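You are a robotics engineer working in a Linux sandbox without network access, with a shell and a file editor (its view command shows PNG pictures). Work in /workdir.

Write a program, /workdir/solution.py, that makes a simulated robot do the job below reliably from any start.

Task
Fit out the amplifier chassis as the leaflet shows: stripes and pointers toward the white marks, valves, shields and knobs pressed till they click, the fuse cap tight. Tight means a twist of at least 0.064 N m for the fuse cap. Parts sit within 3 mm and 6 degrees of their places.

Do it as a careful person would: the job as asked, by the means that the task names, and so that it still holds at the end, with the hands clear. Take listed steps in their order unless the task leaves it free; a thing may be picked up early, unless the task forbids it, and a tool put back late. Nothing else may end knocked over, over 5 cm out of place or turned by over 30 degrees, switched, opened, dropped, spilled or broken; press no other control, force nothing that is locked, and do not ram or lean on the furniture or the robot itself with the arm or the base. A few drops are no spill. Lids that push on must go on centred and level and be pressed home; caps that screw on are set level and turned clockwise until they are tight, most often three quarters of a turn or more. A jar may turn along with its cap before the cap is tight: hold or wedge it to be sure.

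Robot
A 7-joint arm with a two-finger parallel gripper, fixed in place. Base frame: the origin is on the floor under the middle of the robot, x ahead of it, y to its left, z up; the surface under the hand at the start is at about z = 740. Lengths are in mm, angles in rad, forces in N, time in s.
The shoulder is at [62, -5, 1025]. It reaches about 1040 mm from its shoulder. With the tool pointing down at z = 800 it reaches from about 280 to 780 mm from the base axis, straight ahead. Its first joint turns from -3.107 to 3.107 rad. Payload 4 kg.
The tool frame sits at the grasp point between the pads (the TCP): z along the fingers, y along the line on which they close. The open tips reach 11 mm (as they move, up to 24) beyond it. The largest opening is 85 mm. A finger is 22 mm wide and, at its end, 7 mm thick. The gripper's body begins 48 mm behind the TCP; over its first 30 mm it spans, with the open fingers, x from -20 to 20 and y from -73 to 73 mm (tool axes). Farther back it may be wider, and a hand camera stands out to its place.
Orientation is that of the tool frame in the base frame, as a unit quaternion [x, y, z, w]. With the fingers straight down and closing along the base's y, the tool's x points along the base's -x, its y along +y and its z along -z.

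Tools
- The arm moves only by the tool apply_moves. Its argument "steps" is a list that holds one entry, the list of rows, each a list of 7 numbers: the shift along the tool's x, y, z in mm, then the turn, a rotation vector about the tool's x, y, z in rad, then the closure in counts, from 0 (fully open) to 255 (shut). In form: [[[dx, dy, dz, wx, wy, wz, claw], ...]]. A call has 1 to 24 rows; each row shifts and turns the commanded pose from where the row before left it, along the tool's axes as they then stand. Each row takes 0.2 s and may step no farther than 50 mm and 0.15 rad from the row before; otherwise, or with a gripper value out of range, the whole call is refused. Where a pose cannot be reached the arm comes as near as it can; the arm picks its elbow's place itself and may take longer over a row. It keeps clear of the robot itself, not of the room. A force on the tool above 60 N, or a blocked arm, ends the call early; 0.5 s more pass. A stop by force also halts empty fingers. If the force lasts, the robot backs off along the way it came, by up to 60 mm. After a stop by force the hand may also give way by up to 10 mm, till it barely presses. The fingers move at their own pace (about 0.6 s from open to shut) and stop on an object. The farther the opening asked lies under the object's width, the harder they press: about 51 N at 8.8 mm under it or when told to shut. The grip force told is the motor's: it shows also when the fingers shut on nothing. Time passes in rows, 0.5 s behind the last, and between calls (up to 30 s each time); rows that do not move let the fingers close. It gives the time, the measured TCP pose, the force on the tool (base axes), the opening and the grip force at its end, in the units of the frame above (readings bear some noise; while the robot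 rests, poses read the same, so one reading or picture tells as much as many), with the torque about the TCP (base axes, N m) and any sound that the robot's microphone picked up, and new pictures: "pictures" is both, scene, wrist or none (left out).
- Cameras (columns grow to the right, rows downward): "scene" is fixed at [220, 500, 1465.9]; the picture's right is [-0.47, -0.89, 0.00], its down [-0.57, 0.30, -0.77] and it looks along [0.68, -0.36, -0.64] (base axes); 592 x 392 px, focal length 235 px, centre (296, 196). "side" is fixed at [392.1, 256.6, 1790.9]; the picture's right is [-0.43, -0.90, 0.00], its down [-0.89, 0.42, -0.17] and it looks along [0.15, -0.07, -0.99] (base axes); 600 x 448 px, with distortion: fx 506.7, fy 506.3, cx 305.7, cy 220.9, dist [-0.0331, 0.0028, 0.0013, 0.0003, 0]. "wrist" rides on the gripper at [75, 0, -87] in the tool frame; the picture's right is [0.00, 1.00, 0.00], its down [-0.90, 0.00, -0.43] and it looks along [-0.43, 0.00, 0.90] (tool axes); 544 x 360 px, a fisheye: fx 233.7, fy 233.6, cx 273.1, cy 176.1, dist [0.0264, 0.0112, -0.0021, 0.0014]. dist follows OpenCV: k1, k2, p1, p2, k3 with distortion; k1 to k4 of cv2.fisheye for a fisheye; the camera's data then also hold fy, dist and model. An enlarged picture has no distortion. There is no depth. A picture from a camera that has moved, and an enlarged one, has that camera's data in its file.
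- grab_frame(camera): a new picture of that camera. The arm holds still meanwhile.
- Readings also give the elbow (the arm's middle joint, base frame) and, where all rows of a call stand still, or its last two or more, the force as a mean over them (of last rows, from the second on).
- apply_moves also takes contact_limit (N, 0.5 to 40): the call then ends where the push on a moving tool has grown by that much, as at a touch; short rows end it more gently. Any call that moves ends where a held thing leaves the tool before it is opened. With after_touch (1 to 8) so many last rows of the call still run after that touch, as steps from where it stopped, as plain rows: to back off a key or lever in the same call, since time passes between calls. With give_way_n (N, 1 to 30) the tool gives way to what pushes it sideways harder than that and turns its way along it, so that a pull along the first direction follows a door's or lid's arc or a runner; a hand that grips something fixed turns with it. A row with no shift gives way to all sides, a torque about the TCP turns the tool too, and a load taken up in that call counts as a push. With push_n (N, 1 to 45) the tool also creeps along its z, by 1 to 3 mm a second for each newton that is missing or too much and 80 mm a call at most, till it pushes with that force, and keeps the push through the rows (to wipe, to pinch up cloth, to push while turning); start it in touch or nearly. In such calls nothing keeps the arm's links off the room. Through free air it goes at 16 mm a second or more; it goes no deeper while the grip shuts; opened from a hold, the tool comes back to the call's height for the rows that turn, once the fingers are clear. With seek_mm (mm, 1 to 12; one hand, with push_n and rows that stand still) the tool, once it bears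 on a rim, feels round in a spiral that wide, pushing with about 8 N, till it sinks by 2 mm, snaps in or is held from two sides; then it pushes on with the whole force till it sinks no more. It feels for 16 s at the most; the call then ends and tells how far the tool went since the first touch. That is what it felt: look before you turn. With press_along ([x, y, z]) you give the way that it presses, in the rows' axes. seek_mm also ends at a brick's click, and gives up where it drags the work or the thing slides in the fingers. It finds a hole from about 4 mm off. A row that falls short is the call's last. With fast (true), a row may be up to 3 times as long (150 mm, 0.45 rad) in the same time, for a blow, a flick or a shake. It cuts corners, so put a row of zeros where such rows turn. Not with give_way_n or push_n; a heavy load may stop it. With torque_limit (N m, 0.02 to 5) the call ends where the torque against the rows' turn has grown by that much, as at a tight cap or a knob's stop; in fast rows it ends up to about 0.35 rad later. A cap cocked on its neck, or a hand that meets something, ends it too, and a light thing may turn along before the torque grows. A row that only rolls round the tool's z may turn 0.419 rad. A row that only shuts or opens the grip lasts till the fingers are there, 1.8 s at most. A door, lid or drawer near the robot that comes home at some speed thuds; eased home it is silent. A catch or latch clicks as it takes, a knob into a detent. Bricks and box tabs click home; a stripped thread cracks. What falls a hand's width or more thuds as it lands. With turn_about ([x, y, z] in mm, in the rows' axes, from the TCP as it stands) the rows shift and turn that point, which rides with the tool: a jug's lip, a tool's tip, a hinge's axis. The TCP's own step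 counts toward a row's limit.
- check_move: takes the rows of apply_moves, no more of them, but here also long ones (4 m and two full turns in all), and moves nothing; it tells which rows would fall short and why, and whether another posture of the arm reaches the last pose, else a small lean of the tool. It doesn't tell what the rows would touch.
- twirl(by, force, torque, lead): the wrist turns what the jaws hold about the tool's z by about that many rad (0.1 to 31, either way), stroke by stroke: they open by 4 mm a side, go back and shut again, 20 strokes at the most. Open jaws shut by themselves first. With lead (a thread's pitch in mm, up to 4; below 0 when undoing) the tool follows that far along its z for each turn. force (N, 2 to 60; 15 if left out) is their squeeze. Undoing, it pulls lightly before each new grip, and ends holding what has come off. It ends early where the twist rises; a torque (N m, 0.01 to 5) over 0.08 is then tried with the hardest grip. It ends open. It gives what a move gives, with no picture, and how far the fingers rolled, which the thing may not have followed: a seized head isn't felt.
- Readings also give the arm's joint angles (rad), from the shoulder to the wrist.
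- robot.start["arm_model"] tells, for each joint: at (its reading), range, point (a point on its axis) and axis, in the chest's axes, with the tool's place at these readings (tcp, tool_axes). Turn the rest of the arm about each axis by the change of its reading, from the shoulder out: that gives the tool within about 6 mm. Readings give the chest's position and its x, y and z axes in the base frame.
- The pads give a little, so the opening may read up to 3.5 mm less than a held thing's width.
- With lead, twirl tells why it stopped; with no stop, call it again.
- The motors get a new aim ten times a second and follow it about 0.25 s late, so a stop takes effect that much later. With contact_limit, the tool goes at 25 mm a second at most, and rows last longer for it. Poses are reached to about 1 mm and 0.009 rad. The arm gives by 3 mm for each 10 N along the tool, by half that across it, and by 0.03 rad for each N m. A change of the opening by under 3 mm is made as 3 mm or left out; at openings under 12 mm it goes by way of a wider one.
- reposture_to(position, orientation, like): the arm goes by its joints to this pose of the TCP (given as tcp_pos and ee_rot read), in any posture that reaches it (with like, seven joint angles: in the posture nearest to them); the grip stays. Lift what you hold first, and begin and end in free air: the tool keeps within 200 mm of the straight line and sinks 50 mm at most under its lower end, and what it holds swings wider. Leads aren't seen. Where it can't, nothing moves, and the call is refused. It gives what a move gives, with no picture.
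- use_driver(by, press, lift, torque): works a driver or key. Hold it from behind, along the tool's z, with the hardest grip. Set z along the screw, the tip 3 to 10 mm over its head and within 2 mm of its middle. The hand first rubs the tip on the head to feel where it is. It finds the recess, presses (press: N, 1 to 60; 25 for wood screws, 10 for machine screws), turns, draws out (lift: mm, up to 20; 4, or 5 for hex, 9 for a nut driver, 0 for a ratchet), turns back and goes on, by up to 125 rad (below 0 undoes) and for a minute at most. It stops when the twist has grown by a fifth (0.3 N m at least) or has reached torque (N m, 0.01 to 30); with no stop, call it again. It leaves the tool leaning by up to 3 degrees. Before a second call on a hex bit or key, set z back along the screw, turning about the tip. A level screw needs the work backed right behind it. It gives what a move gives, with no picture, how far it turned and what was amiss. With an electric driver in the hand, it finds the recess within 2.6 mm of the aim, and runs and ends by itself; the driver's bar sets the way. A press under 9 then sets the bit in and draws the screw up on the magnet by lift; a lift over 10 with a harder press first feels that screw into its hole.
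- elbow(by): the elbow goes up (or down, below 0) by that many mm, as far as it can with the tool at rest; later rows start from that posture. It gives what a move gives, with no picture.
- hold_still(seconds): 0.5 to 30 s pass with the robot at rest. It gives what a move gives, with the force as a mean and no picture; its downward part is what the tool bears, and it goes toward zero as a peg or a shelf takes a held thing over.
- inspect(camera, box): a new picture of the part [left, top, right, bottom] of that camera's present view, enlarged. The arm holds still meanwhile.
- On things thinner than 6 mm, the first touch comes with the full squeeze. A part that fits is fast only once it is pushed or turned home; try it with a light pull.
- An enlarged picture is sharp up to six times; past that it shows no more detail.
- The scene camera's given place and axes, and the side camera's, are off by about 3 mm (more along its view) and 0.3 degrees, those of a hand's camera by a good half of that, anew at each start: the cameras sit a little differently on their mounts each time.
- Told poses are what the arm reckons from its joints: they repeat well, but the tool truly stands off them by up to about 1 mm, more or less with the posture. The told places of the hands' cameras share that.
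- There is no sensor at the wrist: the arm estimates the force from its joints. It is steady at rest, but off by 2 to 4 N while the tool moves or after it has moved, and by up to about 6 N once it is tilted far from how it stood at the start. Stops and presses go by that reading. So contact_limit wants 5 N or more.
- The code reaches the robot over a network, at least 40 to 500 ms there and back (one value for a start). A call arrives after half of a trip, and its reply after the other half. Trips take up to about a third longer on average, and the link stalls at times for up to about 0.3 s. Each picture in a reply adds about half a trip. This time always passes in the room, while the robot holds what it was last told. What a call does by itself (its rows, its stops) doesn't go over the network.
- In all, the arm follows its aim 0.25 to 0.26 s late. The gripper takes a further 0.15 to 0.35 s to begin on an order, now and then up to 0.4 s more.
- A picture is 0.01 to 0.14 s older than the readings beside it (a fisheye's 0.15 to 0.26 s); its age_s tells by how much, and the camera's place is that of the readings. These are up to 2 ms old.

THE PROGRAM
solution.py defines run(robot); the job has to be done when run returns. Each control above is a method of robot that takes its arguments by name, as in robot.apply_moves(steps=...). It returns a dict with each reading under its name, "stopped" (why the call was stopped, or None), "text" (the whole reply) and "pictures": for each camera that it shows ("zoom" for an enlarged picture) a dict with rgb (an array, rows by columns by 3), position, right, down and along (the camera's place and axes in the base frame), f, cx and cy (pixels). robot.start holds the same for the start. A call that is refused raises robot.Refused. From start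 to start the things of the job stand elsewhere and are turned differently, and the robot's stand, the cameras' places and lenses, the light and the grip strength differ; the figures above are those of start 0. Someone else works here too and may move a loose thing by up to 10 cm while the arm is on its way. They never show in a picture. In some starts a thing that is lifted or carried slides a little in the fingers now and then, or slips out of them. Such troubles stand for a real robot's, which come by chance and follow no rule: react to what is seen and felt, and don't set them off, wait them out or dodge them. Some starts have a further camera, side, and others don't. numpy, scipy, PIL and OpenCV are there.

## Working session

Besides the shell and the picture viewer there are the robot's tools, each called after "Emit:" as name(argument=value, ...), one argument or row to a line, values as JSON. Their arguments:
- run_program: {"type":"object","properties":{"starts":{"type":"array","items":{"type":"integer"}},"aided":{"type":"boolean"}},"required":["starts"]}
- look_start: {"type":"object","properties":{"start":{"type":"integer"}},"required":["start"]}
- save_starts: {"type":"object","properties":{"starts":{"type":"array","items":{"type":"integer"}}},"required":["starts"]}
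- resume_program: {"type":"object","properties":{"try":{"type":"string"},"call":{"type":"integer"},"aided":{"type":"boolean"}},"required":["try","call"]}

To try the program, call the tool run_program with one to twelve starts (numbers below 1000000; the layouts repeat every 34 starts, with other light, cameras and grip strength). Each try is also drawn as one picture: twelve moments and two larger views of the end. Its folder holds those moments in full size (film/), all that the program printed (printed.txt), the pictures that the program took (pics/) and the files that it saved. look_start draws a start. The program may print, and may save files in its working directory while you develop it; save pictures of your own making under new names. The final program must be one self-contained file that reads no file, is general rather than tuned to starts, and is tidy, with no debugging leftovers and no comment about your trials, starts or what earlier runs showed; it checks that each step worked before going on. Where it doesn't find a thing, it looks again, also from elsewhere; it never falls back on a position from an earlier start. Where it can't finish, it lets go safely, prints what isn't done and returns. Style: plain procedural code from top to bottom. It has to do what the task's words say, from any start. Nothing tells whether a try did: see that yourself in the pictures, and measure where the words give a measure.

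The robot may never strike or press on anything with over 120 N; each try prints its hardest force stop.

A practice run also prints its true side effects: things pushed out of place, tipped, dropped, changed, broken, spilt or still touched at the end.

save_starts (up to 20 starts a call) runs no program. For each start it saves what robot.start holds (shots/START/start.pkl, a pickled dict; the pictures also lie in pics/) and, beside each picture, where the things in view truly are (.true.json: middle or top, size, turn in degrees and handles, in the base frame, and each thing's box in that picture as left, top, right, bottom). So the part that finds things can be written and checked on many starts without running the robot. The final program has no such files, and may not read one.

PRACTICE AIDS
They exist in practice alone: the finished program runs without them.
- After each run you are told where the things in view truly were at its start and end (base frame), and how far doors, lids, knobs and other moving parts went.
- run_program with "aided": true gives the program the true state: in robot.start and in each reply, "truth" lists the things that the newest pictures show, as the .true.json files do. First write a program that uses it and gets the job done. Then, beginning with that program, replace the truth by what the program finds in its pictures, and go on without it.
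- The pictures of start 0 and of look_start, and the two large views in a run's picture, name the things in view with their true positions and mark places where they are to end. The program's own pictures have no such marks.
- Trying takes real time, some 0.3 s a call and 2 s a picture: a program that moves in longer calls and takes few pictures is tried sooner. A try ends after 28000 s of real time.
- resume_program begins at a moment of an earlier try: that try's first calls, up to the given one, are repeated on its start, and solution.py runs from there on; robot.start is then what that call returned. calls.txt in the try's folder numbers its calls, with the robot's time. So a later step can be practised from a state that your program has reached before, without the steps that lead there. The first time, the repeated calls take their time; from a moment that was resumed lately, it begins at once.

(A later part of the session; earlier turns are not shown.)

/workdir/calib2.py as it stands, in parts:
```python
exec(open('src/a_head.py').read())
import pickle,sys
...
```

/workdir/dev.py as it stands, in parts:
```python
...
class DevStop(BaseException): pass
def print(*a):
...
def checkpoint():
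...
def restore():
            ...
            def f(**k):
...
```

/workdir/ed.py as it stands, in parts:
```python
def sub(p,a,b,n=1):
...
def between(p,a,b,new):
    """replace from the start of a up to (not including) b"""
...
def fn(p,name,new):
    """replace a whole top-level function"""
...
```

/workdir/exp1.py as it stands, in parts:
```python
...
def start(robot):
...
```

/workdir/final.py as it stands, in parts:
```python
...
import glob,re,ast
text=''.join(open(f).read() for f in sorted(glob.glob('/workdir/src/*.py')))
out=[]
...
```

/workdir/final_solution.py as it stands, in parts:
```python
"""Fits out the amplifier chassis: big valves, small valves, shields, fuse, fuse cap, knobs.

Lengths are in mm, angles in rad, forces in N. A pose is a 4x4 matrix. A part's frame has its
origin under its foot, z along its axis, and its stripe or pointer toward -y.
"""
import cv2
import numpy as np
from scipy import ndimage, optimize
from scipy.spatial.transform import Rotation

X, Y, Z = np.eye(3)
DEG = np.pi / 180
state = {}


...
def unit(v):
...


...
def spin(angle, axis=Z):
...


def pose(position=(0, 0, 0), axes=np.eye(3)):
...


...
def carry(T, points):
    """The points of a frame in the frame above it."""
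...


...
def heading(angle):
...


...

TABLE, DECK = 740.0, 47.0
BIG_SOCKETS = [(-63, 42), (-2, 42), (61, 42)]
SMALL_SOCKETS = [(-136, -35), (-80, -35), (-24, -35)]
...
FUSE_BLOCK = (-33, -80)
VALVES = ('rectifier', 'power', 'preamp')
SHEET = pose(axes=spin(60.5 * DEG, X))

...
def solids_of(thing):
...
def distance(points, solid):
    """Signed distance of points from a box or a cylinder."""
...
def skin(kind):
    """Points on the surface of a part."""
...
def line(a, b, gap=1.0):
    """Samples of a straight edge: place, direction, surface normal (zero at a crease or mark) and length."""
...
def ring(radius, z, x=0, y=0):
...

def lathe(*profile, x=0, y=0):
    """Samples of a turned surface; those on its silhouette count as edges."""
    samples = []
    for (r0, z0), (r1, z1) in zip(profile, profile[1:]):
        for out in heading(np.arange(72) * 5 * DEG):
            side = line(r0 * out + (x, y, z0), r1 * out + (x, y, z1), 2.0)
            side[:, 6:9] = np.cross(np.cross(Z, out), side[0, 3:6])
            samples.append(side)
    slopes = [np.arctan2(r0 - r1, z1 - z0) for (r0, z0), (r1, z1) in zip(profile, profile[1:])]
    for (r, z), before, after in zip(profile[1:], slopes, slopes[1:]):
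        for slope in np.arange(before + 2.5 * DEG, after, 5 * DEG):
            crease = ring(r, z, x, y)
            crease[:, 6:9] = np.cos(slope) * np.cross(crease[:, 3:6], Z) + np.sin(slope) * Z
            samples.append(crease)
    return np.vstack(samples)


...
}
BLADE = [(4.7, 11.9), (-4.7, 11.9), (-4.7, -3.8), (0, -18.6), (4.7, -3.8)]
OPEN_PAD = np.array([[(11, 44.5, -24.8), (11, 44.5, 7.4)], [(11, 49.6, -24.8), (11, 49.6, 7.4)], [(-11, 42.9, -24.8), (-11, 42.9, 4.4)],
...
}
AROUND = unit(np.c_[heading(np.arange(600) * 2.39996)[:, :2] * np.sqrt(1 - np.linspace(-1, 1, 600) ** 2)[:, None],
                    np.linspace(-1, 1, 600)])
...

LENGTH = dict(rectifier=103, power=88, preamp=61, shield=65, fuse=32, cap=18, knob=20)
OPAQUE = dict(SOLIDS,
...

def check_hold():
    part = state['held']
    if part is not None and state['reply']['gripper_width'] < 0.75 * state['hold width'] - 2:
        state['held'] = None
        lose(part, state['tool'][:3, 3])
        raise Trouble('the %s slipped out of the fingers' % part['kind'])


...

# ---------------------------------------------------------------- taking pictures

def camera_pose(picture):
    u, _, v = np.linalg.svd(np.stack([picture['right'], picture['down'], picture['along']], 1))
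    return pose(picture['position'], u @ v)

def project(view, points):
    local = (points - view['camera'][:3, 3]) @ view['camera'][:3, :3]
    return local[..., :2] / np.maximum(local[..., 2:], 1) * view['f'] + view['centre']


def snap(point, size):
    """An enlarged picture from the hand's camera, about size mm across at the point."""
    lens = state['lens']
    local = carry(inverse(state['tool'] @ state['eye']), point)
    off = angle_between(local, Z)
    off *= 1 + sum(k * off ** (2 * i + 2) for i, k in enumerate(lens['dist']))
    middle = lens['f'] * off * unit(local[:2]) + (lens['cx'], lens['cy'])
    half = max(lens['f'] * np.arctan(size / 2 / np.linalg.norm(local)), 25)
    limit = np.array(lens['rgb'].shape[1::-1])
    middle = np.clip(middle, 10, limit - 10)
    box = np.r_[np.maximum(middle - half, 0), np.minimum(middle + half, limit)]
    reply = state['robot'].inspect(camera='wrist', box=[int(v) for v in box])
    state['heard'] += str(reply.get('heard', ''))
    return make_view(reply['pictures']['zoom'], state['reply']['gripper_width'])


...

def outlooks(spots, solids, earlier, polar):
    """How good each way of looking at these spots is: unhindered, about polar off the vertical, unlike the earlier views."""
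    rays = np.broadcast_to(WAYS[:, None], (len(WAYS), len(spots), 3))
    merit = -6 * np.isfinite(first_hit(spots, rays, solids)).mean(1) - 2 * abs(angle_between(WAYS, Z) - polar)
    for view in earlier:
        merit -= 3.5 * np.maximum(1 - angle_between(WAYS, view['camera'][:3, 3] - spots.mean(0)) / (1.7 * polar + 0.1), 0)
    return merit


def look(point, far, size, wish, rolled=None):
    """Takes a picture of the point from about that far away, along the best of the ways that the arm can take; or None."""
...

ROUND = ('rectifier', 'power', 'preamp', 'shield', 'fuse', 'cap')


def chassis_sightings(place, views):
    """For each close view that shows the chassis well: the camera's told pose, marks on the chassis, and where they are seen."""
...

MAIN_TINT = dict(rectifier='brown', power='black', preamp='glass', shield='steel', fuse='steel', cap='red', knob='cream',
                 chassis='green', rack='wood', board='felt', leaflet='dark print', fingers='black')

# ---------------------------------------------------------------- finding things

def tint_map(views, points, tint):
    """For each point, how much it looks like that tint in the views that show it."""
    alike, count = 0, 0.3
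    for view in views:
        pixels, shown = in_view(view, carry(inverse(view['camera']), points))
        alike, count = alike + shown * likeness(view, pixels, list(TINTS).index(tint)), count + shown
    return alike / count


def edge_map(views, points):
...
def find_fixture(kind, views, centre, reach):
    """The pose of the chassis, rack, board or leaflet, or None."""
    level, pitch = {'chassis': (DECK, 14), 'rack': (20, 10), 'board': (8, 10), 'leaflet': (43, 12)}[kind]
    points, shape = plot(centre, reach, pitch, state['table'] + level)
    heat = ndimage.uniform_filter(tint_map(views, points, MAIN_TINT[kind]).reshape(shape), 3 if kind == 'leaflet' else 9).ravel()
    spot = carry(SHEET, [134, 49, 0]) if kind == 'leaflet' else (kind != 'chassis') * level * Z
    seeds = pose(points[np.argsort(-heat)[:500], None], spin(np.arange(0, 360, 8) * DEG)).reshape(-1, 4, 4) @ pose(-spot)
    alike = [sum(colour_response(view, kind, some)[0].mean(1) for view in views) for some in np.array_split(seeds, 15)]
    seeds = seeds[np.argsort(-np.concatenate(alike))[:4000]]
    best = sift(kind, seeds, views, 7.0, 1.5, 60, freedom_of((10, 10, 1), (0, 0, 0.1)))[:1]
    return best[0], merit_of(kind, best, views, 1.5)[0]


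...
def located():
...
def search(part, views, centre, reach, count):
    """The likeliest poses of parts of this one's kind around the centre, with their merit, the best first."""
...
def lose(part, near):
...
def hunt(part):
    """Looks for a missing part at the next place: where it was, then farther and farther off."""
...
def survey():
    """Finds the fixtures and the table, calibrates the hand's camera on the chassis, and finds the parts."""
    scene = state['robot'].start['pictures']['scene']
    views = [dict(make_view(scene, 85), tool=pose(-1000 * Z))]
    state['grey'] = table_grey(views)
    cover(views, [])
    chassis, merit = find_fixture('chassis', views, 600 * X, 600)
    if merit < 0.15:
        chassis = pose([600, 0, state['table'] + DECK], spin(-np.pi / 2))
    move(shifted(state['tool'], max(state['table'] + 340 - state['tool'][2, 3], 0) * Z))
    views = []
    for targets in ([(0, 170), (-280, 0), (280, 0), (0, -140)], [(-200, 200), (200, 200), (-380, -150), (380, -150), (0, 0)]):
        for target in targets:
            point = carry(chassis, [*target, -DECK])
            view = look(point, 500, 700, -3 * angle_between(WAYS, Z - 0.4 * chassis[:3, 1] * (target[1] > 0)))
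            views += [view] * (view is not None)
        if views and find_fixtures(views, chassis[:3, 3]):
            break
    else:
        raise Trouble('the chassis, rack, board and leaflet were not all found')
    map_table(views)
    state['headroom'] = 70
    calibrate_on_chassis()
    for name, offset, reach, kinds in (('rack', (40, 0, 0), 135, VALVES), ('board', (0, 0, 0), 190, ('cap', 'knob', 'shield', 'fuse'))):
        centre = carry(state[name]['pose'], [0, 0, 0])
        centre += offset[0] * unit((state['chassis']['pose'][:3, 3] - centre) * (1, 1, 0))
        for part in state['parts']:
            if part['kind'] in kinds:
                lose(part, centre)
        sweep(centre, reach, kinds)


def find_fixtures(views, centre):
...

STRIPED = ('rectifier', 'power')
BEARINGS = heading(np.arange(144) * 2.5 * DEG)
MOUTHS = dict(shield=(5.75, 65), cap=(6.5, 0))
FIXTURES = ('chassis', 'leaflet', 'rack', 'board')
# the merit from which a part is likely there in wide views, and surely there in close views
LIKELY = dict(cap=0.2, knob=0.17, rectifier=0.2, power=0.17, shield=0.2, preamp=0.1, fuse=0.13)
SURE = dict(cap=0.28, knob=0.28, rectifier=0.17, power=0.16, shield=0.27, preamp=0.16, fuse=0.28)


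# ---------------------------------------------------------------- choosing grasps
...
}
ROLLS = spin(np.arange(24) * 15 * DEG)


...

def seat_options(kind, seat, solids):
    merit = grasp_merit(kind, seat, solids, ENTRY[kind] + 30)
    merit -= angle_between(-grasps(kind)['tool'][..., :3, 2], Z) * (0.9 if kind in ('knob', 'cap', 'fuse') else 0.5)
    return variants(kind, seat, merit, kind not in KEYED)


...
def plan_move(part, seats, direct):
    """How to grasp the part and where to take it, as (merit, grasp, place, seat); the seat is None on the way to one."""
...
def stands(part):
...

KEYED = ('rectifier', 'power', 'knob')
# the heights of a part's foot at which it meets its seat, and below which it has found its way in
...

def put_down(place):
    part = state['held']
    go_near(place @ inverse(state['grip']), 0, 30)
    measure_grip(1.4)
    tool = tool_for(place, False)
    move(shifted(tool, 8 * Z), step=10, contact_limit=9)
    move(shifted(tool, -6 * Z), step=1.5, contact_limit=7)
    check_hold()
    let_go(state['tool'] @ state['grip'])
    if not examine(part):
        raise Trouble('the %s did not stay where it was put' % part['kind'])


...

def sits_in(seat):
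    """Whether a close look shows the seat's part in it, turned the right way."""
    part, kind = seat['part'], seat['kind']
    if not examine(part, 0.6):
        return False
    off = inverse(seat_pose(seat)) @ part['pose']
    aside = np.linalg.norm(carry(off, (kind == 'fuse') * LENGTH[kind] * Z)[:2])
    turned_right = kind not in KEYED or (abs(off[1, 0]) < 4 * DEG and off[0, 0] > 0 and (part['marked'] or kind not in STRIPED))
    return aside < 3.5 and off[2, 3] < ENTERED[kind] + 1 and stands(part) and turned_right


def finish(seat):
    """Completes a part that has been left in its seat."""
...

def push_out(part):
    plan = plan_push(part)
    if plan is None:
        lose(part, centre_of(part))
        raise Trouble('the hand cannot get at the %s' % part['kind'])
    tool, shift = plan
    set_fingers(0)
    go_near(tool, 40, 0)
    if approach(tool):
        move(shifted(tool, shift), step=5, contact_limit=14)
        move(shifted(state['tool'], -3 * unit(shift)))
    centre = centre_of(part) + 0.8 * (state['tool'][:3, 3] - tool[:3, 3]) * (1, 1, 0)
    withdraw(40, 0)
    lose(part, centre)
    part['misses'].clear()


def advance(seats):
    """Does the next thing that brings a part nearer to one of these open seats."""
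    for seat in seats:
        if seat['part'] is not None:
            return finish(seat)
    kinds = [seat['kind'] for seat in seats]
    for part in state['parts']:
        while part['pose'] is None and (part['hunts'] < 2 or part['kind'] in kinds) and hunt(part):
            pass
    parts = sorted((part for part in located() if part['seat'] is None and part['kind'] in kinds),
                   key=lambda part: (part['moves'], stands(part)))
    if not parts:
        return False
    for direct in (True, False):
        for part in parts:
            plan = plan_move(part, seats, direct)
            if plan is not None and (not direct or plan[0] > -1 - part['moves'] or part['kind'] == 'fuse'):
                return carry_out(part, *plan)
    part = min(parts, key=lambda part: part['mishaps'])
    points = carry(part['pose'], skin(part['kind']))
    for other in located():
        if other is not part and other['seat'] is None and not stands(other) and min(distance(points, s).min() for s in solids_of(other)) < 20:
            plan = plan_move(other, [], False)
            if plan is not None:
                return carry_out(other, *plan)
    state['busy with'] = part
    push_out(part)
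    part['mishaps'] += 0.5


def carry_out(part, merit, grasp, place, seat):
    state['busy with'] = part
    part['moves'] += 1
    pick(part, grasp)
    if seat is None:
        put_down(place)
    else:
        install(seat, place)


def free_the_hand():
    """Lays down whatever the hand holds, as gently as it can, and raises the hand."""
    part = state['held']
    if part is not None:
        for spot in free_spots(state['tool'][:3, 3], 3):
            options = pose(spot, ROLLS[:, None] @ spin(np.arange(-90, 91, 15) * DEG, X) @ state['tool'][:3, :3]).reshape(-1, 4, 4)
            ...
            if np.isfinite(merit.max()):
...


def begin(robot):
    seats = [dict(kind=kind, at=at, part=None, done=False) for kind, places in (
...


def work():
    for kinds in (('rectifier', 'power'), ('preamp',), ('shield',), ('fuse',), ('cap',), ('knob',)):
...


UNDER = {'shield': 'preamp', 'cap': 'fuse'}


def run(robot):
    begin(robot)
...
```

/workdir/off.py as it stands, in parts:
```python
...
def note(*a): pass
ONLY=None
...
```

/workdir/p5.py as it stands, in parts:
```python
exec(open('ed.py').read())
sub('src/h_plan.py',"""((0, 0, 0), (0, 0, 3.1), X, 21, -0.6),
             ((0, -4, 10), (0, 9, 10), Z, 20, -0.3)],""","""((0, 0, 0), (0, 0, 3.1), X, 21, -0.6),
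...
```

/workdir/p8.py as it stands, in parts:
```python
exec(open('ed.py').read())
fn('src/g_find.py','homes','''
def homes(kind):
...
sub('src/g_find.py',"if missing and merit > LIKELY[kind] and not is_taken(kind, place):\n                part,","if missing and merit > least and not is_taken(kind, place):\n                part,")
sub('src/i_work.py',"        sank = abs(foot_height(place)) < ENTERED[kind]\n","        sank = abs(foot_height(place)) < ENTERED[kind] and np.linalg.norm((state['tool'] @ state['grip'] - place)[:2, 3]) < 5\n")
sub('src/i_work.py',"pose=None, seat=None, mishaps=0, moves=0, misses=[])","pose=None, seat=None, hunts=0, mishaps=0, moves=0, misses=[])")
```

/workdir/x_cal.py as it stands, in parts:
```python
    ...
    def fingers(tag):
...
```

```bash
cd /workdir; export OMP_NUM_THREADS=1 OPENBLAS_NUM_THREADS=1; cat > p9.py <<'E'
import re
exec(open('ed.py').read())
def cut(p,a):
    """removes the text from a to the end of the file and returns it"""
    q='/workdir/'+p; s=open(q).read(); i=s.rindex(a); open(q,'w').write(s[:i].rstrip('\n')+'\n'); return s[i:].rstrip('\n')+'\n'
def doc(p,name,text):
    q='/workdir/'+p; s=open(q).read(); m=re.search(r'^def %s\(.*\):\n'%name,s,re.M); assert m and not s[m.end():].lstrip().startswith('"""'),name
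    open(q,'w').write(s[:m.end()]+'    """%s"""\n'%text+s[m.end():])

between('src/a_head.py','"""Fits out','import cv2','''"""Fits out the amplifier chassis: big valves, small valves, shields, fuse, fuse cap, knobs.

The things are found by fitting models of their edges and colours to pictures from the hand's camera. Each part is
then grasped (and put down and grasped anew if it lies the wrong way), measured in the hand, and pressed into its
seat till it clicks. The cap is screwed on till it is tight. A step that fails is tried again after a new look.

Lengths are in mm, angles in rad, forces in N. A pose is a 4x4 matrix. A part's frame has its origin under its foot,
z along its axis, and its stripe or pointer toward -y, which is also where the chassis has its white marks.
"""
''')
sub('src/a_head.py',"state = {}\n","state = {}  # all that is known of the robot and the things; see begin()\n")

# shapes
t=cut('src/b_views.py','LENGTH = dict(')
length,opaque=t.split('\n',1)
sub('src/b_views.py',"AROUND = unit(","# what hides a thing's own edges; glass doesn't\n"+opaque+"# ways of looking at a thing, evenly spread\nAROUND = unit(")
main=cut('src/f_fit.py','MAIN_TINT = dict(')
sub('src/b_views.py',"BLADE = [",main+"# the outline of a knob's blade, and the edges of an open finger's pad\nBLADE = [")
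sub('src/f_fit.py',"ROUND = ('rectifier', 'power', 'preamp', 'shield', 'fuse', 'cap')\n\n\n","")
t=cut('src/h_plan.py',"KEYED = (")
sub('src/h_plan.py',"ROLLS = spin(np.arange(24) * 15 * DEG)\n","ROLLS = spin(np.arange(24) * 15 * DEG)\n"+t.split('\n',1)[1].replace("LYING =","# how far from upright a part's axis is when it lies on the table\nLYING ="))
t=cut('src/g_find.py',"STRIPED = (")
sub('src/g_find.py',"finding things\n\n","""finding things

# the merit from which a part is likely there in wide views, and surely there in close views
LIKELY = dict(cap=0.2, knob=0.17, rectifier=0.2, power=0.17, shield=0.2, preamp=0.1, fuse=0.13)
SURE = dict(cap=0.28, knob=0.28, rectifier=0.17, power=0.16, shield=0.27, preamp=0.16, fuse=0.28)
# the radius and height of the round opening that tells a part's ends apart
MOUTHS = dict(shield=(5.75, 65), cap=(6.5, 0))
BEARINGS = heading(np.arange(144) * 2.5 * DEG)


""")
sub('src/b_shapes.py',"TABLE, DECK = 740.0, 47.0\n","""FIXTURES = ('chassis', 'leaflet', 'rack', 'board')
VALVES = ('rectifier', 'power', 'preamp')
STRIPED = ('rectifier', 'power')
KEYED = STRIPED + ('knob',)
ROUND = VALVES + ('shield', 'fuse', 'cap')
"""+length+"""

# the table's rough height, and the height of the chassis's deck above it
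TABLE, DECK = 740.0, 47.0
# places on the chassis, the rack and the board, each in its own frame
""")
sub('src/b_shapes.py',"VALVES = ('rectifier', 'power', 'preamp')\nSHEET =","# the leaflet's page, as it leans\nSHEET =")
sub('src/b_views.py',"def lathe(*profile, x=0, y=0):","def lathe(*profile):")
sub('src/b_views.py',"line(r0 * out + (x, y, z0), r1 * out + (x, y, z1), 2.0)","line(r0 * out + z0 * Z, r1 * out + z1 * Z, 2.0)")
sub('src/b_views.py',"crease = ring(r, z, x, y)","crease = ring(r, z)")
s=open('src/e_camera.py').read(); proj=s[s.index('def project('):s.index('def snap(')]
fn('src/e_camera.py','project','')
open('off.py','a').write(proj)
ways=s[s.index('WAYS = '):s.index('def outlooks(')]
sub('src/e_camera.py',ways,''); sub('src/e_camera.py',"taking pictures\n\n","taking pictures\n\n# the ways from which the hand's camera may look at a thing\n"+ways)
sub('src/i_work.py',"UNDER = {'shield': 'preamp', 'cap': 'fuse'}\n\n\n","")

# the job
sub('src/i_work.py',"def sits_in(seat):","def sits_in(seat):")
fn('src/i_work.py','advance','''
def advance(seats):
    """Does the next thing that brings a part nearer to one of these open seats. Tells whether there was a part for them."""
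    for seat in seats:
        if seat['part'] is not None:
            finish(seat)
            return True
    kinds = [seat['kind'] for seat in seats]
    for part in state['parts']:
        if ONLY and part['kind'] not in ONLY: continue
        while part['pose'] is None and (part['hunts'] < 2 or part['kind'] in kinds) and hunt(part):
            pass
    parts = sorted((part for part in located() if part['seat'] is None and part['kind'] in kinds),
                   key=lambda part: (part['moves'], stands(part)))
    if not parts:
        return False
    part, plan = choose_move(parts, seats)
    state['busy with'] = part
    if plan is None:
        push_out(part)
    else:
        carry_out(part, *plan[1:])
    return True


def choose_move(parts, seats):
    """A part and its plan: straight to a seat, else to a better resting pose, else a neighbour out of the way, else none."""
    for direct in (True, False):
        for part in parts:
            plan = plan_move(part, seats, direct)
            if plan is not None and (not direct or plan[0] > -1 - part['moves'] or part['kind'] == 'fuse'):
                return part, plan
    part = min(parts, key=lambda part: part['mishaps'])
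    points = carry(part['pose'], skin(part['kind']))
    for other in located():
        near = min(distance(points, solid).min() for solid in solids_of(other)) < 20
        if near and other is not part and other['seat'] is None and not stands(other):
            plan = plan_move(other, [], False)
            if plan is not None:
                return other, plan
    return part, None
''')
s=open('src/i_work.py').read(); adv=s[s.index('def advance('):s.index('def choose_move(')]
sub('src/i_work.py',adv,''); sub('src/i_work.py','def free_the_hand(',adv+'def free_the_hand(')
sub('src/i_work.py',"""def carry_out(part, merit, grasp, place, seat):
    note('plan', part['kind'], merit, grasp,""","""def carry_out(part, grasp, place, seat):
    note('plan', part['kind'], grasp,""")
sub('src/i_work.py',"    state['busy with'] = part\n    part['moves'] += 1\n","    part['moves'] += 1\n")
sub('src/i_work.py',"    lose(part, centre)\n    part['misses'].clear()\n","    lose(part, centre)\n    part['misses'].clear()\n    part['mishaps'] += 0.5\n")
sub('src/i_work.py',"def begin(robot):","""# ---------------------------------------------------------------- the job

# the leaflet's steps, and what has to be in place under a part before it goes on
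STEPS = (('rectifier', 'power'), ('preamp',), ('shield',), ('fuse',), ('cap',), ('knob',))
UNDER = {'shield': 'preamp', 'cap': 'fuse'}


def begin(robot):""")
between('src/i_work.py','def work():',None,'''def open_seats(kinds):
    """The seats for these kinds of part that are still to be filled and have all that goes under them."""
    waiting = [seat for seat in state['seats'] if not seat['done']]
    return [seat for seat in waiting if seat['kind'] in kinds
            and not any(other['at'] == seat['at'] and other['kind'] == UNDER.get(seat['kind']) for other in waiting)]


def work():
    """Takes the leaflet's steps in their order. After a mishap of any kind the hand is freed and the step is planned anew."""
    for kinds in STEPS:
        if ONLY and kinds[0] not in ONLY: continue
        for _ in range(30):
            checkpoint()
            if not open_seats(kinds):
                break
            try:
                free_the_hand()
                if not advance(open_seats(kinds)):
                    break
            except Exception as trouble:
                print('Trying again: %s.' % trouble)
                state['busy with']['mishaps'] += 1


def run(robot):
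    begin(robot)
    try:
        if not restore():
            survey()
        work()
    except (Trouble, robot.Refused) as trouble:
        print('Stopping: %s.' % trouble)
    free_the_hand()
    for seat in state['seats']:
        if not seat['done']:
            print('Not done: the %s at %s on the chassis.' % (seat['kind'], seat['at']))
''')
sub('src/g_find.py',"""    if merit < 0.15:
        chassis = pose(""","""    if merit < 0.15:  # the fixed camera doesn't show it, so the hand's camera looks all over the space ahead of the robot
        chassis = pose(""")
sub('src/g_find.py','''    """The pose of the chassis, rack, board or leaflet, or None."""''','''    """The likeliest pose of the chassis, rack, board or leaflet around the centre, and its merit."""''')
sub('src/g_find.py',"(('rack', (40, 0, 0), 135, VALVES), ('board', (0, 0, 0), 190,","(('rack', 40, 135, VALVES), ('board', 0, 190,")
sub('src/g_find.py',"centre += offset[0] * unit(","centre += offset * unit(")
for p,n,t in (('d_moves','take_in','Keeps the readings of a reply.'),('d_moves','counts','The closure that gives this opening.'),
  ('d_moves','check_hold','Makes sure that the held part, if any, is still between the fingers.'),
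  ('g_find','holders','All the places in which a part of this kind can stand in something.'),
  ('g_find','lose','Forgets where the part is, so that it is looked for, first near that point.'),
  ('g_find','find_fixtures','Finds the chassis, leaflet, rack and board in the views. Tells whether all were there.'),
  ('h_plan','seat_options',"The ways a part can sit in a seat: its pose and each grasp's merit there."),
  ('i_work','pick','Grasps the part, checks the grip by its width, and lifts it.'),
  ('i_work','put_down','Lowers the held part till it touches the table, lets go, and looks where it has come to rest.'),
  ('i_work','push_out','Pushes a part that the hand cannot grasp into the open.'),
  ('i_work','begin','Sets up what is known at the start.')):
    doc('src/%s.py'%p,n,t)
E
python3 p9.py && python3 final.py && sh mk.sh "" x2.py && python3 -c "
import final_solution as f; print(f.STEPS,f.KEYED,f.ROUND)" && timeout 500 python3 t34.py | tail -1; awk 'length>135' final_solution.py | wc -l; sed -n '/def push_out/,$p' final_solution.py
```

```text
unused: []
2177 lines; longest 149
(('rectifier', 'power'), ('preamp',), ('shield',), ('fuse',), ('cap',), ('knob',)) ('rectifier', 'power', 'knob') ('rectifier', 'power', 'preamp', 'shield', 'fuse', 'cap')
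-1.8008954456784023 5 [-12.28  -3.9  -13.97] [0.26 0.   0.97] [-0.77 -0.45 -0.45] [-0.85 -0.49 -0.21] 26.351293563842773
12
def push_out(part):
    """Pushes a part that the hand cannot grasp into the open."""
    plan = plan_push(part)
    if plan is None:
        lose(part, centre_of(part))
        raise Trouble('the hand cannot get at the %s' % part['kind'])
    tool, shift = plan
    set_fingers(0)
    go_near(tool, 40, 0)
    if approach(tool):
        move(shifted(tool, shift), step=5, contact_limit=14)
        move(shifted(state['tool'], -3 * unit(shift)))
    centre = centre_of(part) + 0.8 * (state['tool'][:3, 3] - tool[:3, 3]) * (1, 1, 0)
    withdraw(40, 0)
    lose(part, centre)
    part['misses'].clear()
    part['mishaps'] += 0.5


def choose_move(parts, seats):
    """A part and its plan: straight to a seat, else to a better resting pose, else a neighbour out of the way, else none."""
    for direct in (True, False):
        for part in parts:
            plan = plan_move(part, seats, direct)
            if plan is not None and (not direct or plan[0] > -1 - part['moves'] or part['kind'] == 'fuse'):
                return part, plan
    part = min(parts, key=lambda part: part['mishaps'])
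    points = carry(part['pose'], skin(part['kind']))
    for other in located():
        near = min(distance(points, solid).min() for solid in solids_of(other)) < 20
        if near and other is not part and other['seat'] is None and not stands(other):
            plan = plan_move(other, [], False)
            if plan is not None:
                return other, plan
    return part, None


def carry_out(part, grasp, place, seat):
    part['moves'] += 1
    pick(part, grasp)
    if seat is None:
        put_down(place)
    else:
        install(seat, place)


def advance(seats):
    """Does the next thing that brings a part nearer to one of these open seats. Tells whether there was a part for them."""
    for seat in seats:
        if seat['part'] is not None:
            finish(seat)
            return True
    kinds = [seat['kind'] for seat in seats]
    for part in state['parts']:
        while part['pose'] is None and (part['hunts'] < 2 or part['kind'] in kinds) and hunt(part):
            pass
    parts = sorted((part for part in located() if part['seat'] is None and part['kind'] in kinds),
                   key=lambda part: (part['moves'], stands(part)))
    if not parts:
        return False
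    part, plan = choose_move(parts, seats)
    state['busy with'] = part
    if plan is None:
        push_out(part)
    else:
        carry_out(part, *plan[1:])
    return True


def free_the_hand():
    """Lays down whatever the hand holds, as gently as it can, and raises the hand."""
    part = state['held']
    if part is not None:
        for spot in free_spots(state['tool'][:3, 3], 3):
            options = pose(spot, ROLLS[:, None] @ spin(np.arange(-90, 91, 15) * DEG, X) @ state['tool'][:3, :3]).reshape(-1, 4, 4)
            options = shifted(options, -(carry(options @ state['grip'], skin(part['kind']))[..., 2].min(1) - spot[2])[:, None] * Z)
            tilt = abs((options @ state['grip'])[:, 2, 2])
            merit = best_joints(options, scene_solids(), 40, joints_now())[1] - 6 * np.minimum(tilt, np.sqrt(np.maximum(1 - tilt ** 2, 0)))
            merit[hand_room(options, min(state['hold width'] + 8, 85), scene_solids()) < 1] = -np.inf
            if np.isfinite(merit.max()):
                try:
                    go_near(options[np.argmax(merit)], 0, 30)
                    break
                except Trouble:
                    pass
    if state['held'] is not None:
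        move(shifted(state['tool'], -250 * Z), step=5, contact_limit=7)
        let_go(state['tool'] @ state['grip'])
        examine(part)
    withdraw(0, 0)


# ---------------------------------------------------------------- the job

# the leaflet's steps, and what has to be in place under a part before it goes on
STEPS = (('rectifier', 'power'), ('preamp',), ('shield',), ('fuse',), ('cap',), ('knob',))
UNDER = {'shield': 'preamp', 'cap': 'fuse'}


def begin(robot):
    """Sets up what is known at the start."""
    seats = [dict(kind=kind, at=at, part=None, done=False) for kind, places in (
        ('rectifier', BIG_SOCKETS[2:]), ('power', BIG_SOCKETS[:2]), ('preamp', SMALL_SOCKETS), ('shield', SMALL_SOCKETS),
        ('fuse', [HOLDER]), ('cap', [HOLDER]), ('knob', SHAFTS)) for at in places]
    parts = [dict(kind=seat['kind'], pose=None, seat=None, hunts=0, mishaps=0, moves=0, misses=[]) for seat in seats]
    fixtures = {name: dict(kind=name, pose=None) for name in FIXTURES}
    state.clear()
    state.update(fixtures, robot=robot, seats=seats, parts=parts, things=list(fixtures.values()) + parts, cloths=[], held=None,
                 opening=85, heard='', table=TABLE, headroom=290, lens=robot.start['pictures']['wrist'], eye_fix=np.eye(4),
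                 hand_fix=np.zeros(3), aspects={}, grasps={}, dice=np.random.default_rng(0))
    state['hold width'], state['busy with'] = 0, parts[0]
    take_in(robot.start)
    state['shoulder'] = np.array(robot.start['chest position']) + robot.start['arm_model']['point'][0][0] * X
    state['eye'] = inverse(state['tool']) @ camera_pose(state['lens'])


def open_seats(kinds):
    """The seats for these kinds of part that are still to be filled and have all that goes under them."""
    waiting = [seat for seat in state['seats'] if not seat['done']]
    return [seat for seat in waiting if seat['kind'] in kinds
            and not any(other['at'] == seat['at'] and other['kind'] == UNDER.get(seat['kind']) for other in waiting)]


def work():
    """Takes the leaflet's steps in their order. After a mishap of any kind the hand is freed and the step is planned anew."""
    for kinds in STEPS:
        for _ in range(30):
            if not open_seats(kinds):
                break
            try:
                free_the_hand()
                if not advance(open_seats(kinds)):
                    break
            except Exception as trouble:
                print('Trying again: %s.' % trouble)
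                state['busy with']['mishaps'] += 1


def run(robot):
    begin(robot)
    try:
        survey()
        work()
    except (Trouble, robot.Refused) as trouble:
        print('Stopping: %s.' % trouble)
    free_the_hand()
    for seat in state['seats']:
        if not seat['done']:
            print('Not done: the %s at %s on the chassis.' % (seat['kind'], seat['at']))
```

```bash
cd /workdir; cp final_solution.py solution.py; python3 -m py_compile solution.py; md5sum solution.py; rm -rf src_bak_030; cp -r src src_bak_030
```

```text
3e9c01298faa594b249a64e44adcf241  solution.py
```

Emit:
run_program(
  starts=[270,271,272,273,274,275,276,277],
)

```text
start 270: the program ran to its end; ended at 1755 s after 788 calls; force stops 0; side effects: none; picture: runs/030_start270/film.png
truly, at the start (base frame, mm): amplifier chassis middle [562.0, -163.0, 789.0], turned 3.0 degrees; cartridge fuse middle [530.0, -352.0, 764.0], turned -90.0 degrees; power valve middle [648.0, 58.0, 755.0], turned -145.0 degrees; power valve middle [678.0, 208.0, 793.0], turned -90.0 degrees; rectifier valve middle [678.0, 142.0, 800.0], turned -90.0 degrees; preamp valve middle [610.0, 208.0, 783.0], turned -90.0 degrees; valve shield middle [658.0, -357.0, 761.0], turned 165.0 degrees; preamp valve middle [542.0, 208.0, 783.0], turned -90.0 degrees; valve shield middle [657.0, -272.0, 754.0], turned -51.0 degrees; preamp valve middle [586.0, 66.0, 750.0], turned 61.0 degrees; valve shield middle [576.0, -414.0, 761.0], turned 3.0 degrees; pointer knob middle [590.0, -352.0, 758.0], turned 64.0 degrees; pointer knob middle [548.0, -483.0, 748.0], turned 77.0 degrees; fuse cap middle [634.0, -441.0, 757.0], turned 103.0 degrees
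truly, at the end (base frame, mm): amplifier chassis middle [562.0, -163.0, 789.0], turned 3.0 degrees; cartridge fuse middle [707.0, -190.0, 802.0], turned -39.0 degrees; power valve middle [558.0, -122.0, 831.0], turned 3.0 degrees; power valve middle [497.0, -125.0, 831.0], turned 3.0 degrees; rectifier valve middle [621.0, -118.0, 839.0], turned 3.0 degrees; preamp valve middle [540.0, -199.0, 818.0], turned -103.0 degrees; valve shield middle [540.0, -199.0, 819.0], turned -71.0 degrees; preamp valve middle [484.0, -202.0, 818.0], turned 6.0 degrees; valve shield middle [428.0, -205.0, 819.0], turned 123.0 degrees; preamp valve middle [428.0, -205.0, 818.0], turned -140.0 degrees; valve shield middle [484.0, -202.0, 819.0], turned 153.0 degrees; pointer knob middle [654.0, -196.0, 798.0], turned 4.0 degrees; pointer knob middle [600.0, -199.0, 798.0], turned 3.0 degrees; fuse cap middle [707.0, -189.0, 813.0], turned 153.0 degrees; amplifier leaflet middle [850.0, -70.0, 873.0], turned -90.0 degrees; shield board middle [610.0, -385.0, 749.0], turned -90.0 degrees
Trying again: the power slipped out of the fingers.
Trying again: the knob slipped out of the fingers.

start 271: the program ran to its end; ended at 1456 s after 757 calls; force stops 0; side effects: none; picture: runs/030_start271/film.png
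truly, at the start (base frame, mm): amplifier chassis middle [581.0, 93.0, 789.0], turned -95.0 degrees; power valve middle [610.0, 342.0, 793.0], turned -90.0 degrees; power valve middle [678.0, 408.0, 793.0], turned -90.0 degrees; rectifier valve middle [678.0, 342.0, 800.0], turned -90.0 degrees; preamp valve middle [610.0, 408.0, 783.0], turned -90.0 degrees; valve shield middle [712.0, -313.0, 754.0], turned 99.0 degrees; preamp valve middle [542.0, 408.0, 783.0], turned -90.0 degrees; valve shield middle [727.0, -208.0, 760.0], turned 0.0 degrees; preamp valve middle [542.0, 342.0, 783.0], turned -90.0 degrees; valve shield middle [616.0, -224.0, 761.0], turned 38.0 degrees; pointer knob middle [569.0, -163.0, 758.0], turned -99.0 degrees; pointer knob middle [589.0, -111.0, 755.0], turned 43.0 degrees; fuse cap middle [642.0, -148.0, 757.0], turned 148.0 degrees; valve rack middle [610.0, 375.0, 750.0], turned -90.0 degrees; amplifier leaflet middle [865.0, 130.0, 873.0], turned -91.0 degrees
truly, at the end (base frame, mm): amplifier chassis middle [580.0, 93.0, 789.0], turned -95.0 degrees; power valve middle [622.0, 91.0, 831.0], turned -95.0 degrees; power valve middle [627.0, 152.0, 831.0], turned -95.0 degrees; rectifier valve middle [616.0, 29.0, 839.0], turned -95.0 degrees; preamp valve middle [547.0, 119.0, 818.0], turned 175.0 degrees; valve shield middle [557.0, 231.0, 819.0], turned -108.0 degrees; preamp valve middle [552.0, 175.0, 818.0], turned -177.0 degrees; valve shield middle [547.0, 120.0, 819.0], turned -125.0 degrees; preamp valve middle [557.0, 231.0, 818.0], turned -163.0 degrees; valve shield middle [552.0, 175.0, 819.0], turned -171.0 degrees; pointer knob middle [535.0, 6.0, 798.0], turned -94.0 degrees; pointer knob middle [539.0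, 60.0, 798.0], turned -95.0 degrees; fuse cap middle [534.0, -47.0, 813.0], turned -152.0 degrees; shield board middle [611.0, -181.0, 749.0], turned -90.0 degrees; amplifier leaflet middle [865.0, 130.0, 873.0], turned -91.0 degrees; valve rack middle [610.0, 375.0, 750.0], turned -90.0 degrees
Trying again: the stripe of the power valve is out of sight.
Trying again: the hand met something on its way to the shield.
Trying again: the shield is no longer where it was.
Trying again: the fuse is no longer where it was.

start 272: the program ran to its end; ended at 1899 s after 780 calls; force stops 0; side effects: none; picture: runs/030_start272/film.png
truly, at the start (base frame, mm): amplifier chassis middle [658.0, 188.0, 789.0], turned -92.0 degrees; cartridge fuse middle [580.0, -52.0, 764.0], turned -90.0 degrees; power valve middle [660.0, 442.0, 793.0], turned -90.0 degrees; power valve middle [617.0, 375.0, 755.0], turned -94.0 degrees; rectifier valve middle [728.0, 442.0, 800.0], turned -90.0 degrees; preamp valve middle [660.0, 508.0, 783.0], turned -90.0 degrees; valve shield middle [621.0, -39.0, 761.0], turned 109.0 degrees; preamp valve middle [670.0, 382.0, 764.0], turned -110.0 degrees; valve shield middle [540.0, -104.0, 760.0], turned 180.0 degrees; preamp valve middle [592.0, 442.0, 783.0], turned -90.0 degrees; valve shield middle [757.0, -40.0, 761.0], turned 18.0 degrees; pointer knob middle [531.0, -153.0, 752.0], turned -123.0 degrees; pointer knob middle [654.0, -165.0, 752.0], turned -23.0 degrees; fuse cap middle [747.0, -162.0, 749.0], turned 66.0 degrees; shield board middle [660.0, -85.0, 749.0], turned -90.0 degrees
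truly, at the end (base frame, mm): amplifier chassis middle [658.0, 188.0, 789.0], turned -92.0 degrees; cartridge fuse middle [618.0, 47.0, 802.0], turned -91.0 degrees; power valve middle [701.0, 250.0, 831.0], turned -92.0 degrees; power valve middle [699.0, 189.0, 831.0], turned -92.0 degrees; rectifier valve middle [697.0, 126.0, 838.0], turned -92.0 degrees; preamp valve middle [625.0, 269.0, 818.0], turned -94.0 degrees; valve shield middle [625.0, 270.0, 819.0], turned 177.0 degrees; preamp valve middle [623.0, 213.0, 818.0], turned 27.0 degrees; valve shield middle [627.0, 325.0, 819.0], turned 138.0 degrees; preamp valve middle [627.0, 326.0, 818.0], turned 162.0 degrees; valve shield middle [623.0, 214.0, 819.0], turned -159.0 degrees; pointer knob middle [616.0, 100.0, 798.0], turned -92.0 degrees; pointer knob middle [618.0, 154.0, 798.0], turned -93.0 degrees; fuse cap middle [618.0, 47.0, 813.0], turned 153.0 degrees; shield board middle [660.0, -85.0, 749.0], turned -90.0 degrees; amplifier leaflet middle [898.0, 229.0, 873.0], turned -89.0 degrees
Trying again: the preamp is no longer where it was.
Trying again: the hand met something on its way to the preamp.
Trying again: the hand met something on its way to the preamp.

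start 273: the program ran to its end; ended at 1564 s after 661 calls; force stops 0; side effects: none; picture: runs/030_start273/film.png
truly, at the start (base frame, mm): amplifier chassis middle [551.0, 190.0, 789.0], turned 139.0 degrees; cartridge fuse middle [530.0, -52.0, 764.0], turned -90.0 degrees; power valve middle [653.0, 348.0, 755.0], turned 178.0 degrees; power valve middle [678.0, 508.0, 793.0], turned -90.0 degrees; rectifier valve middle [678.0, 442.0, 800.0], turned -90.0 degrees; preamp valve middle [610.0, 508.0, 783.0], turned -90.0 degrees; valve shield middle [750.0, 6.0, 753.0], turned 51.0 degrees; preamp valve middle [542.0, 508.0, 783.0], turned -90.0 degrees; valve shield middle [676.0, -142.0, 761.0], turned -91.0 degrees; preamp valve middle [532.0, 373.0, 751.0], turned -93.0 degrees; valve shield middle [667.0, -72.0, 761.0], turned 66.0 degrees; pointer knob middle [523.0, -118.0, 758.0], turned 103.0 degrees; pointer knob middle [602.0, -165.0, 753.0], turned -78.0 degrees; fuse cap middle [463.0, -49.0, 749.0], turned 90.0 degrees; valve rack middle [610.0, 475.0, 750.0], turned -90.0 degrees; amplifier leaflet middle [850.0, 230.0, 873.0], turned -90.0 degrees
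truly, at the end (base frame, mm): amplifier chassis middle [551.0, 190.0, 789.0], turned 139.0 degrees; power valve middle [525.0, 157.0, 831.0], turned 139.0 degrees; power valve middle [572.0, 118.0, 831.0], turned 139.0 degrees; rectifier valve middle [478.0, 199.0, 839.0], turned 139.0 degrees; preamp valve middle [592.0, 201.0, 818.0], turned 44.0 degrees; valve shield middle [677.0, 128.0, 819.0], turned 172.0 degrees; preamp valve middle [634.0, 164.0, 818.0], turned 57.0 degrees; valve shield middle [635.0, 164.0, 819.0], turned 137.0 degrees; preamp valve middle [677.0, 128.0, 818.0], turned -146.0 degrees; valve shield middle [592.0, 201.0, 819.0], turned 122.0 degrees; pointer knob middle [549.0, 243.0, 798.0], turned 139.0 degrees; pointer knob middle [508.0, 278.0, 798.0], turned 139.0 degrees; fuse cap middle [466.0, 310.0, 813.0], turned 129.0 degrees; valve rack middle [610.0, 475.0, 750.0], turned -90.0 degrees; amplifier leaflet middle [850.0, 230.0, 873.0], turned -90.0 degrees; shield board middle [610.0, -85.0, 749.0], turned -90.0 degrees

start 274: the program ran to its end; ended at 2018 s after 799 calls; force stops 0; side effects: none; picture: runs/030_start274/film.png
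truly, at the start (base frame, mm): amplifier chassis middle [499.0, -435.0, 789.0], turned -135.0 degrees; cartridge fuse middle [267.0, -553.0, 764.0], turned -135.0 degrees; power valve middle [673.0, -260.0, 793.0], turned -135.0 degrees; power valve middle [768.0, -261.0, 793.0], turned -135.0 degrees; rectifier valve middle [721.0, -308.0, 800.0], turned -135.0 degrees; preamp valve middle [720.0, -213.0, 783.0], turned -135.0 degrees; valve shield middle [354.0, -591.0, 761.0], turned 45.0 degrees; preamp valve middle [672.0, -165.0, 783.0], turned -135.0 degrees; valve shield middle [295.0, -578.0, 761.0], turned 39.0 degrees; preamp valve middle [602.0, -283.0, 750.0], turned -135.0 degrees; valve shield middle [66.0, -554.0, 754.0], turned -1.0 degrees; pointer knob middle [296.0, -493.0, 748.0], turned 39.0 degrees; pointer knob middle [185.0, -609.0, 758.0], turned -58.0 degrees; fuse cap middle [354.0, -762.0, 749.0], turned -137.0 degrees; shield board middle [301.0, -633.0, 749.0], turned -135.0 degrees
truly, at the end (base frame, mm): amplifier chassis middle [499.0, -435.0, 789.0], turned -135.0 degrees; power valve middle [572.0, -419.0, 831.0], turned -135.0 degrees; power valve middle [529.0, -463.0, 831.0], turned -135.0 degrees; rectifier valve middle [485.0, -507.0, 839.0], turned -135.0 degrees; preamp valve middle [531.0, -353.0, 818.0], turned 78.0 degrees; valve shield middle [570.0, -314.0, 819.0], turned -133.0 degrees; preamp valve middle [570.0, -314.0, 818.0], turned 87.0 degrees; valve shield middle [491.0, -393.0, 819.0], turned 180.0 degrees; preamp valve middle [491.0, -393.0, 818.0], turned -38.0 degrees; valve shield middle [530.0, -353.0, 819.0], turned 63.0 degrees; pointer knob middle [446.0, -433.0, 798.0], turned -135.0 degrees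; pointer knob middle [408.0, -471.0, 798.0], turned -135.0 degrees; fuse cap middle [373.0, -511.0, 813.0], turned -83.0 degrees; shield board middle [301.0, -633.0, 749.0], turned -135.0 degrees; amplifier leaflet middle [762.0, -520.0, 873.0], turned -139.0 degrees; valve rack middle [696.0, -237.0, 750.0], turned -135.0 degrees
Trying again: the fingers did not close on the knob as planned.
Trying again: the fingers did not close on the knob as planned.
Trying again: the knob slipped out of the fingers.

start 275: the program ran to its end; ended at 1920 s after 992 calls; force stops 0; side effects: none; picture: runs/030_start275/film.png
truly, at the start (base frame, mm): amplifier chassis middle [640.0, 55.0, 789.0], turned 90.0 degrees; power valve middle [640.0, -192.0, 793.0], turned 90.0 degrees; power valve middle [572.0, -258.0, 793.0], turned 90.0 degrees; rectifier valve middle [572.0, -192.0, 800.0], turned 90.0 degrees; preamp valve middle [592.0, -135.0, 750.0], turned 69.0 degrees; valve shield middle [674.0, 344.0, 761.0], turned 163.0 degrees; preamp valve middle [708.0, -258.0, 783.0], turned 90.0 degrees; valve shield middle [770.0, 474.0, 754.0], turned -125.0 degrees; preamp valve middle [708.0, -192.0, 783.0], turned 90.0 degrees; valve shield middle [631.0, 396.0, 761.0], turned 82.0 degrees; pointer knob middle [578.0, 397.0, 758.0], turned 167.0 degrees; pointer knob middle [529.0, 375.0, 758.0], turned -125.0 degrees; fuse cap middle [772.0, 340.0, 749.0], turned 93.0 degrees; amplifier leaflet middle [380.0, 94.0, 873.0], turned 90.0 degrees; shield board middle [640.0, 335.0, 749.0], turned 90.0 degrees
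truly, at the end (base frame, mm): amplifier chassis middle [640.0, 55.0, 789.0], turned 90.0 degrees; power valve middle [598.0, 53.0, 831.0], turned 90.0 degrees; power valve middle [599.0, -8.0, 831.0], turned 90.0 degrees; rectifier valve middle [598.0, 116.0, 839.0], turned 90.0 degrees; preamp valve middle [675.0, 32.0, 818.0], turned -118.0 degrees; valve shield middle [675.0, 31.0, 819.0], turned -90.0 degrees; preamp valve middle [675.0, -81.0, 818.0], turned -146.0 degrees; valve shield middle [675.0, -25.0, 819.0], turned 63.0 degrees; preamp valve middle [675.0, -25.0, 818.0], turned 100.0 degrees; valve shield middle [675.0, -81.0, 819.0], turned -105.0 degrees; pointer knob middle [679.0, 145.0, 798.0], turned 90.0 degrees; pointer knob middle [679.0, 91.0, 798.0], turned 90.0 degrees; fuse cap middle [675.0, 198.0, 813.0], turned -112.0 degrees; shield board middle [640.0, 335.0, 749.0], turned 90.0 degrees; amplifier leaflet middle [374.0, 93.0, 873.0], turned 89.0 degrees; valve rack middle [639.0, -228.0, 750.0], turned 92.0 degrees
Trying again: the hand met something on its way to the shield.
Trying again: the knob is no longer where it was.
Trying again: the knob slipped out of the fingers.

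start 276: the program ran to its end; ended at 1297 s after 688 calls; force stops 0; side effects: none; picture: runs/030_start276/film.png
truly, at the start (base frame, mm): amplifier chassis middle [552.0, 205.0, 789.0], turned 5.0 degrees; power valve middle [543.0, 390.0, 755.0], turned 65.0 degrees; power valve middle [678.0, 558.0, 793.0], turned -90.0 degrees; rectifier valve middle [677.0, 406.0, 758.0], turned 151.0 degrees; preamp valve middle [618.0, 422.0, 750.0], turned -153.0 degrees; valve shield middle [656.0, 80.0, 754.0], turned 129.0 degrees; preamp valve middle [542.0, 558.0, 783.0], turned -90.0 degrees; valve shield middle [702.0, -102.0, 761.0], turned -4.0 degrees; preamp valve middle [542.0, 492.0, 783.0], turned -90.0 degrees; valve shield middle [560.0, -12.0, 761.0], turned 18.0 degrees; pointer knob middle [623.0, -99.0, 758.0], turned 47.0 degrees; pointer knob middle [497.0, -123.0, 748.0], turned -111.0 degrees; fuse cap middle [634.0, -35.0, 757.0], turned -139.0 degrees; shield board middle [601.0, -45.0, 749.0], turned -103.0 degrees
truly, at the end (base frame, mm): amplifier chassis middle [552.0, 205.0, 789.0], turned 5.0 degrees; power valve middle [547.0, 247.0, 831.0], turned 5.0 degrees; power valve middle [486.0, 242.0, 831.0], turned 5.0 degrees; rectifier valve middle [610.0, 252.0, 839.0], turned 5.0 degrees; preamp valve middle [420.0, 159.0, 818.0], turned -95.0 degrees; valve shield middle [531.0, 168.0, 819.0], turned -55.0 degrees; preamp valve middle [532.0, 168.0, 818.0], turned -70.0 degrees; valve shield middle [420.0, 159.0, 819.0], turned 22.0 degrees; preamp valve middle [476.0, 164.0, 818.0], turned -82.0 degrees; valve shield middle [476.0, 164.0, 819.0], turned -90.0 degrees; pointer knob middle [645.0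, 174.0, 798.0], turned 4.0 degrees; pointer knob middle [591.0, 170.0, 798.0], turned 4.0 degrees; fuse cap middle [698.0, 182.0, 813.0], turned 41.0 degrees; shield board middle [601.0, -44.0, 749.0], turned -103.0 degrees; amplifier leaflet middle [862.0, 281.0, 873.0], turned -91.0 degrees; valve rack middle [610.0, 525.0, 750.0], turned -90.0 degrees

start 277: the program ran to its end; ended at 1751 s after 852 calls; force stops 0; side effects: none; picture: runs/030_start277/film.png
truly, at the start (base frame, mm): amplifier chassis middle [702.0, 37.0, 789.0], turned 168.0 degrees; power valve middle [654.0, -135.0, 755.0], turned -66.0 degrees; power valve middle [572.0, -258.0, 793.0], turned 90.0 degrees; rectifier valve middle [572.0, -192.0, 800.0], turned 90.0 degrees; preamp valve middle [580.0, -122.0, 750.0], turned 45.0 degrees; valve shield middle [677.0, 314.0, 761.0], turned 53.0 degrees; preamp valve middle [708.0, -258.0, 783.0], turned 90.0 degrees; valve shield middle [449.0, 322.0, 754.0], turned 10.0 degrees; preamp valve middle [708.0, -192.0, 783.0], turned 90.0 degrees; valve shield middle [613.0, 368.0, 780.0], turned 90.0 degrees; pointer knob middle [675.0, 391.0, 758.0], turned 47.0 degrees; pointer knob middle [507.0, 282.0, 748.0], turned -115.0 degrees; fuse cap middle [719.0, 426.0, 749.0], turned 96.0 degrees; amplifier leaflet middle [391.0, 6.0, 873.0], turned 93.0 degrees
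truly, at the end (base frame, mm): amplifier chassis middle [702.0, 37.0, 789.0], turned 168.0 degrees; power valve middle [695.0, -4.0, 831.0], turned 168.0 degrees; power valve middle [755.0, -16.0, 831.0], turned 168.0 degrees; rectifier valve middle [633.0, 9.0, 839.0], turned 168.0 degrees; preamp valve middle [842.0, 43.0, 818.0], turned -122.0 degrees; valve shield middle [842.0, 43.0, 819.0], turned -12.0 degrees; preamp valve middle [787.0, 55.0, 818.0], turned 170.0 degrees; valve shield middle [732.0, 67.0, 819.0], turned 179.0 degrees; preamp valve middle [732.0, 67.0, 818.0], turned 168.0 degrees; valve shield middle [787.0, 55.0, 819.0], turned -78.0 degrees; pointer knob middle [622.0, 94.0, 798.0], turned 168.0 degrees; pointer knob middle [674.0, 83.0, 798.0], turned 169.0 degrees; fuse cap middle [569.0, 101.0, 813.0], turned -106.0 degrees; amplifier leaflet middle [391.0, 6.0, 873.0], turned 93.0 degrees; shield board middle [640.0, 336.0, 749.0], turned 90.0 degrees; valve rack middle [640.0, -225.0, 750.0], turned 90.0 degrees
Trying again: the preamp is no longer where it was.
Trying again: the preamp slipped out of the fingers.
```

```bash
cd /workdir; ls runs/030_start270 | head; ls runs/030_start270/film | tail -5; ls runs/030_start270/pics | tail -3; grep -c twirl runs/030_start27*/calls.txt
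```

```text
calls.txt
film
film.png
pics
printed.txt
solution.py
07_844s.png
08_1048s.png
09_1226s.png
10_1516s.png
11_1755s.png
833_zoom.png
834_zoom.json
834_zoom.png
runs/030_start270/calls.txt:1
runs/030_start271/calls.txt:1
runs/030_start272/calls.txt:1
runs/030_start273/calls.txt:1
runs/030_start274/calls.txt:1
runs/030_start275/calls.txt:1
runs/030_start276/calls.txt:1
runs/030_start277/calls.txt:1
```

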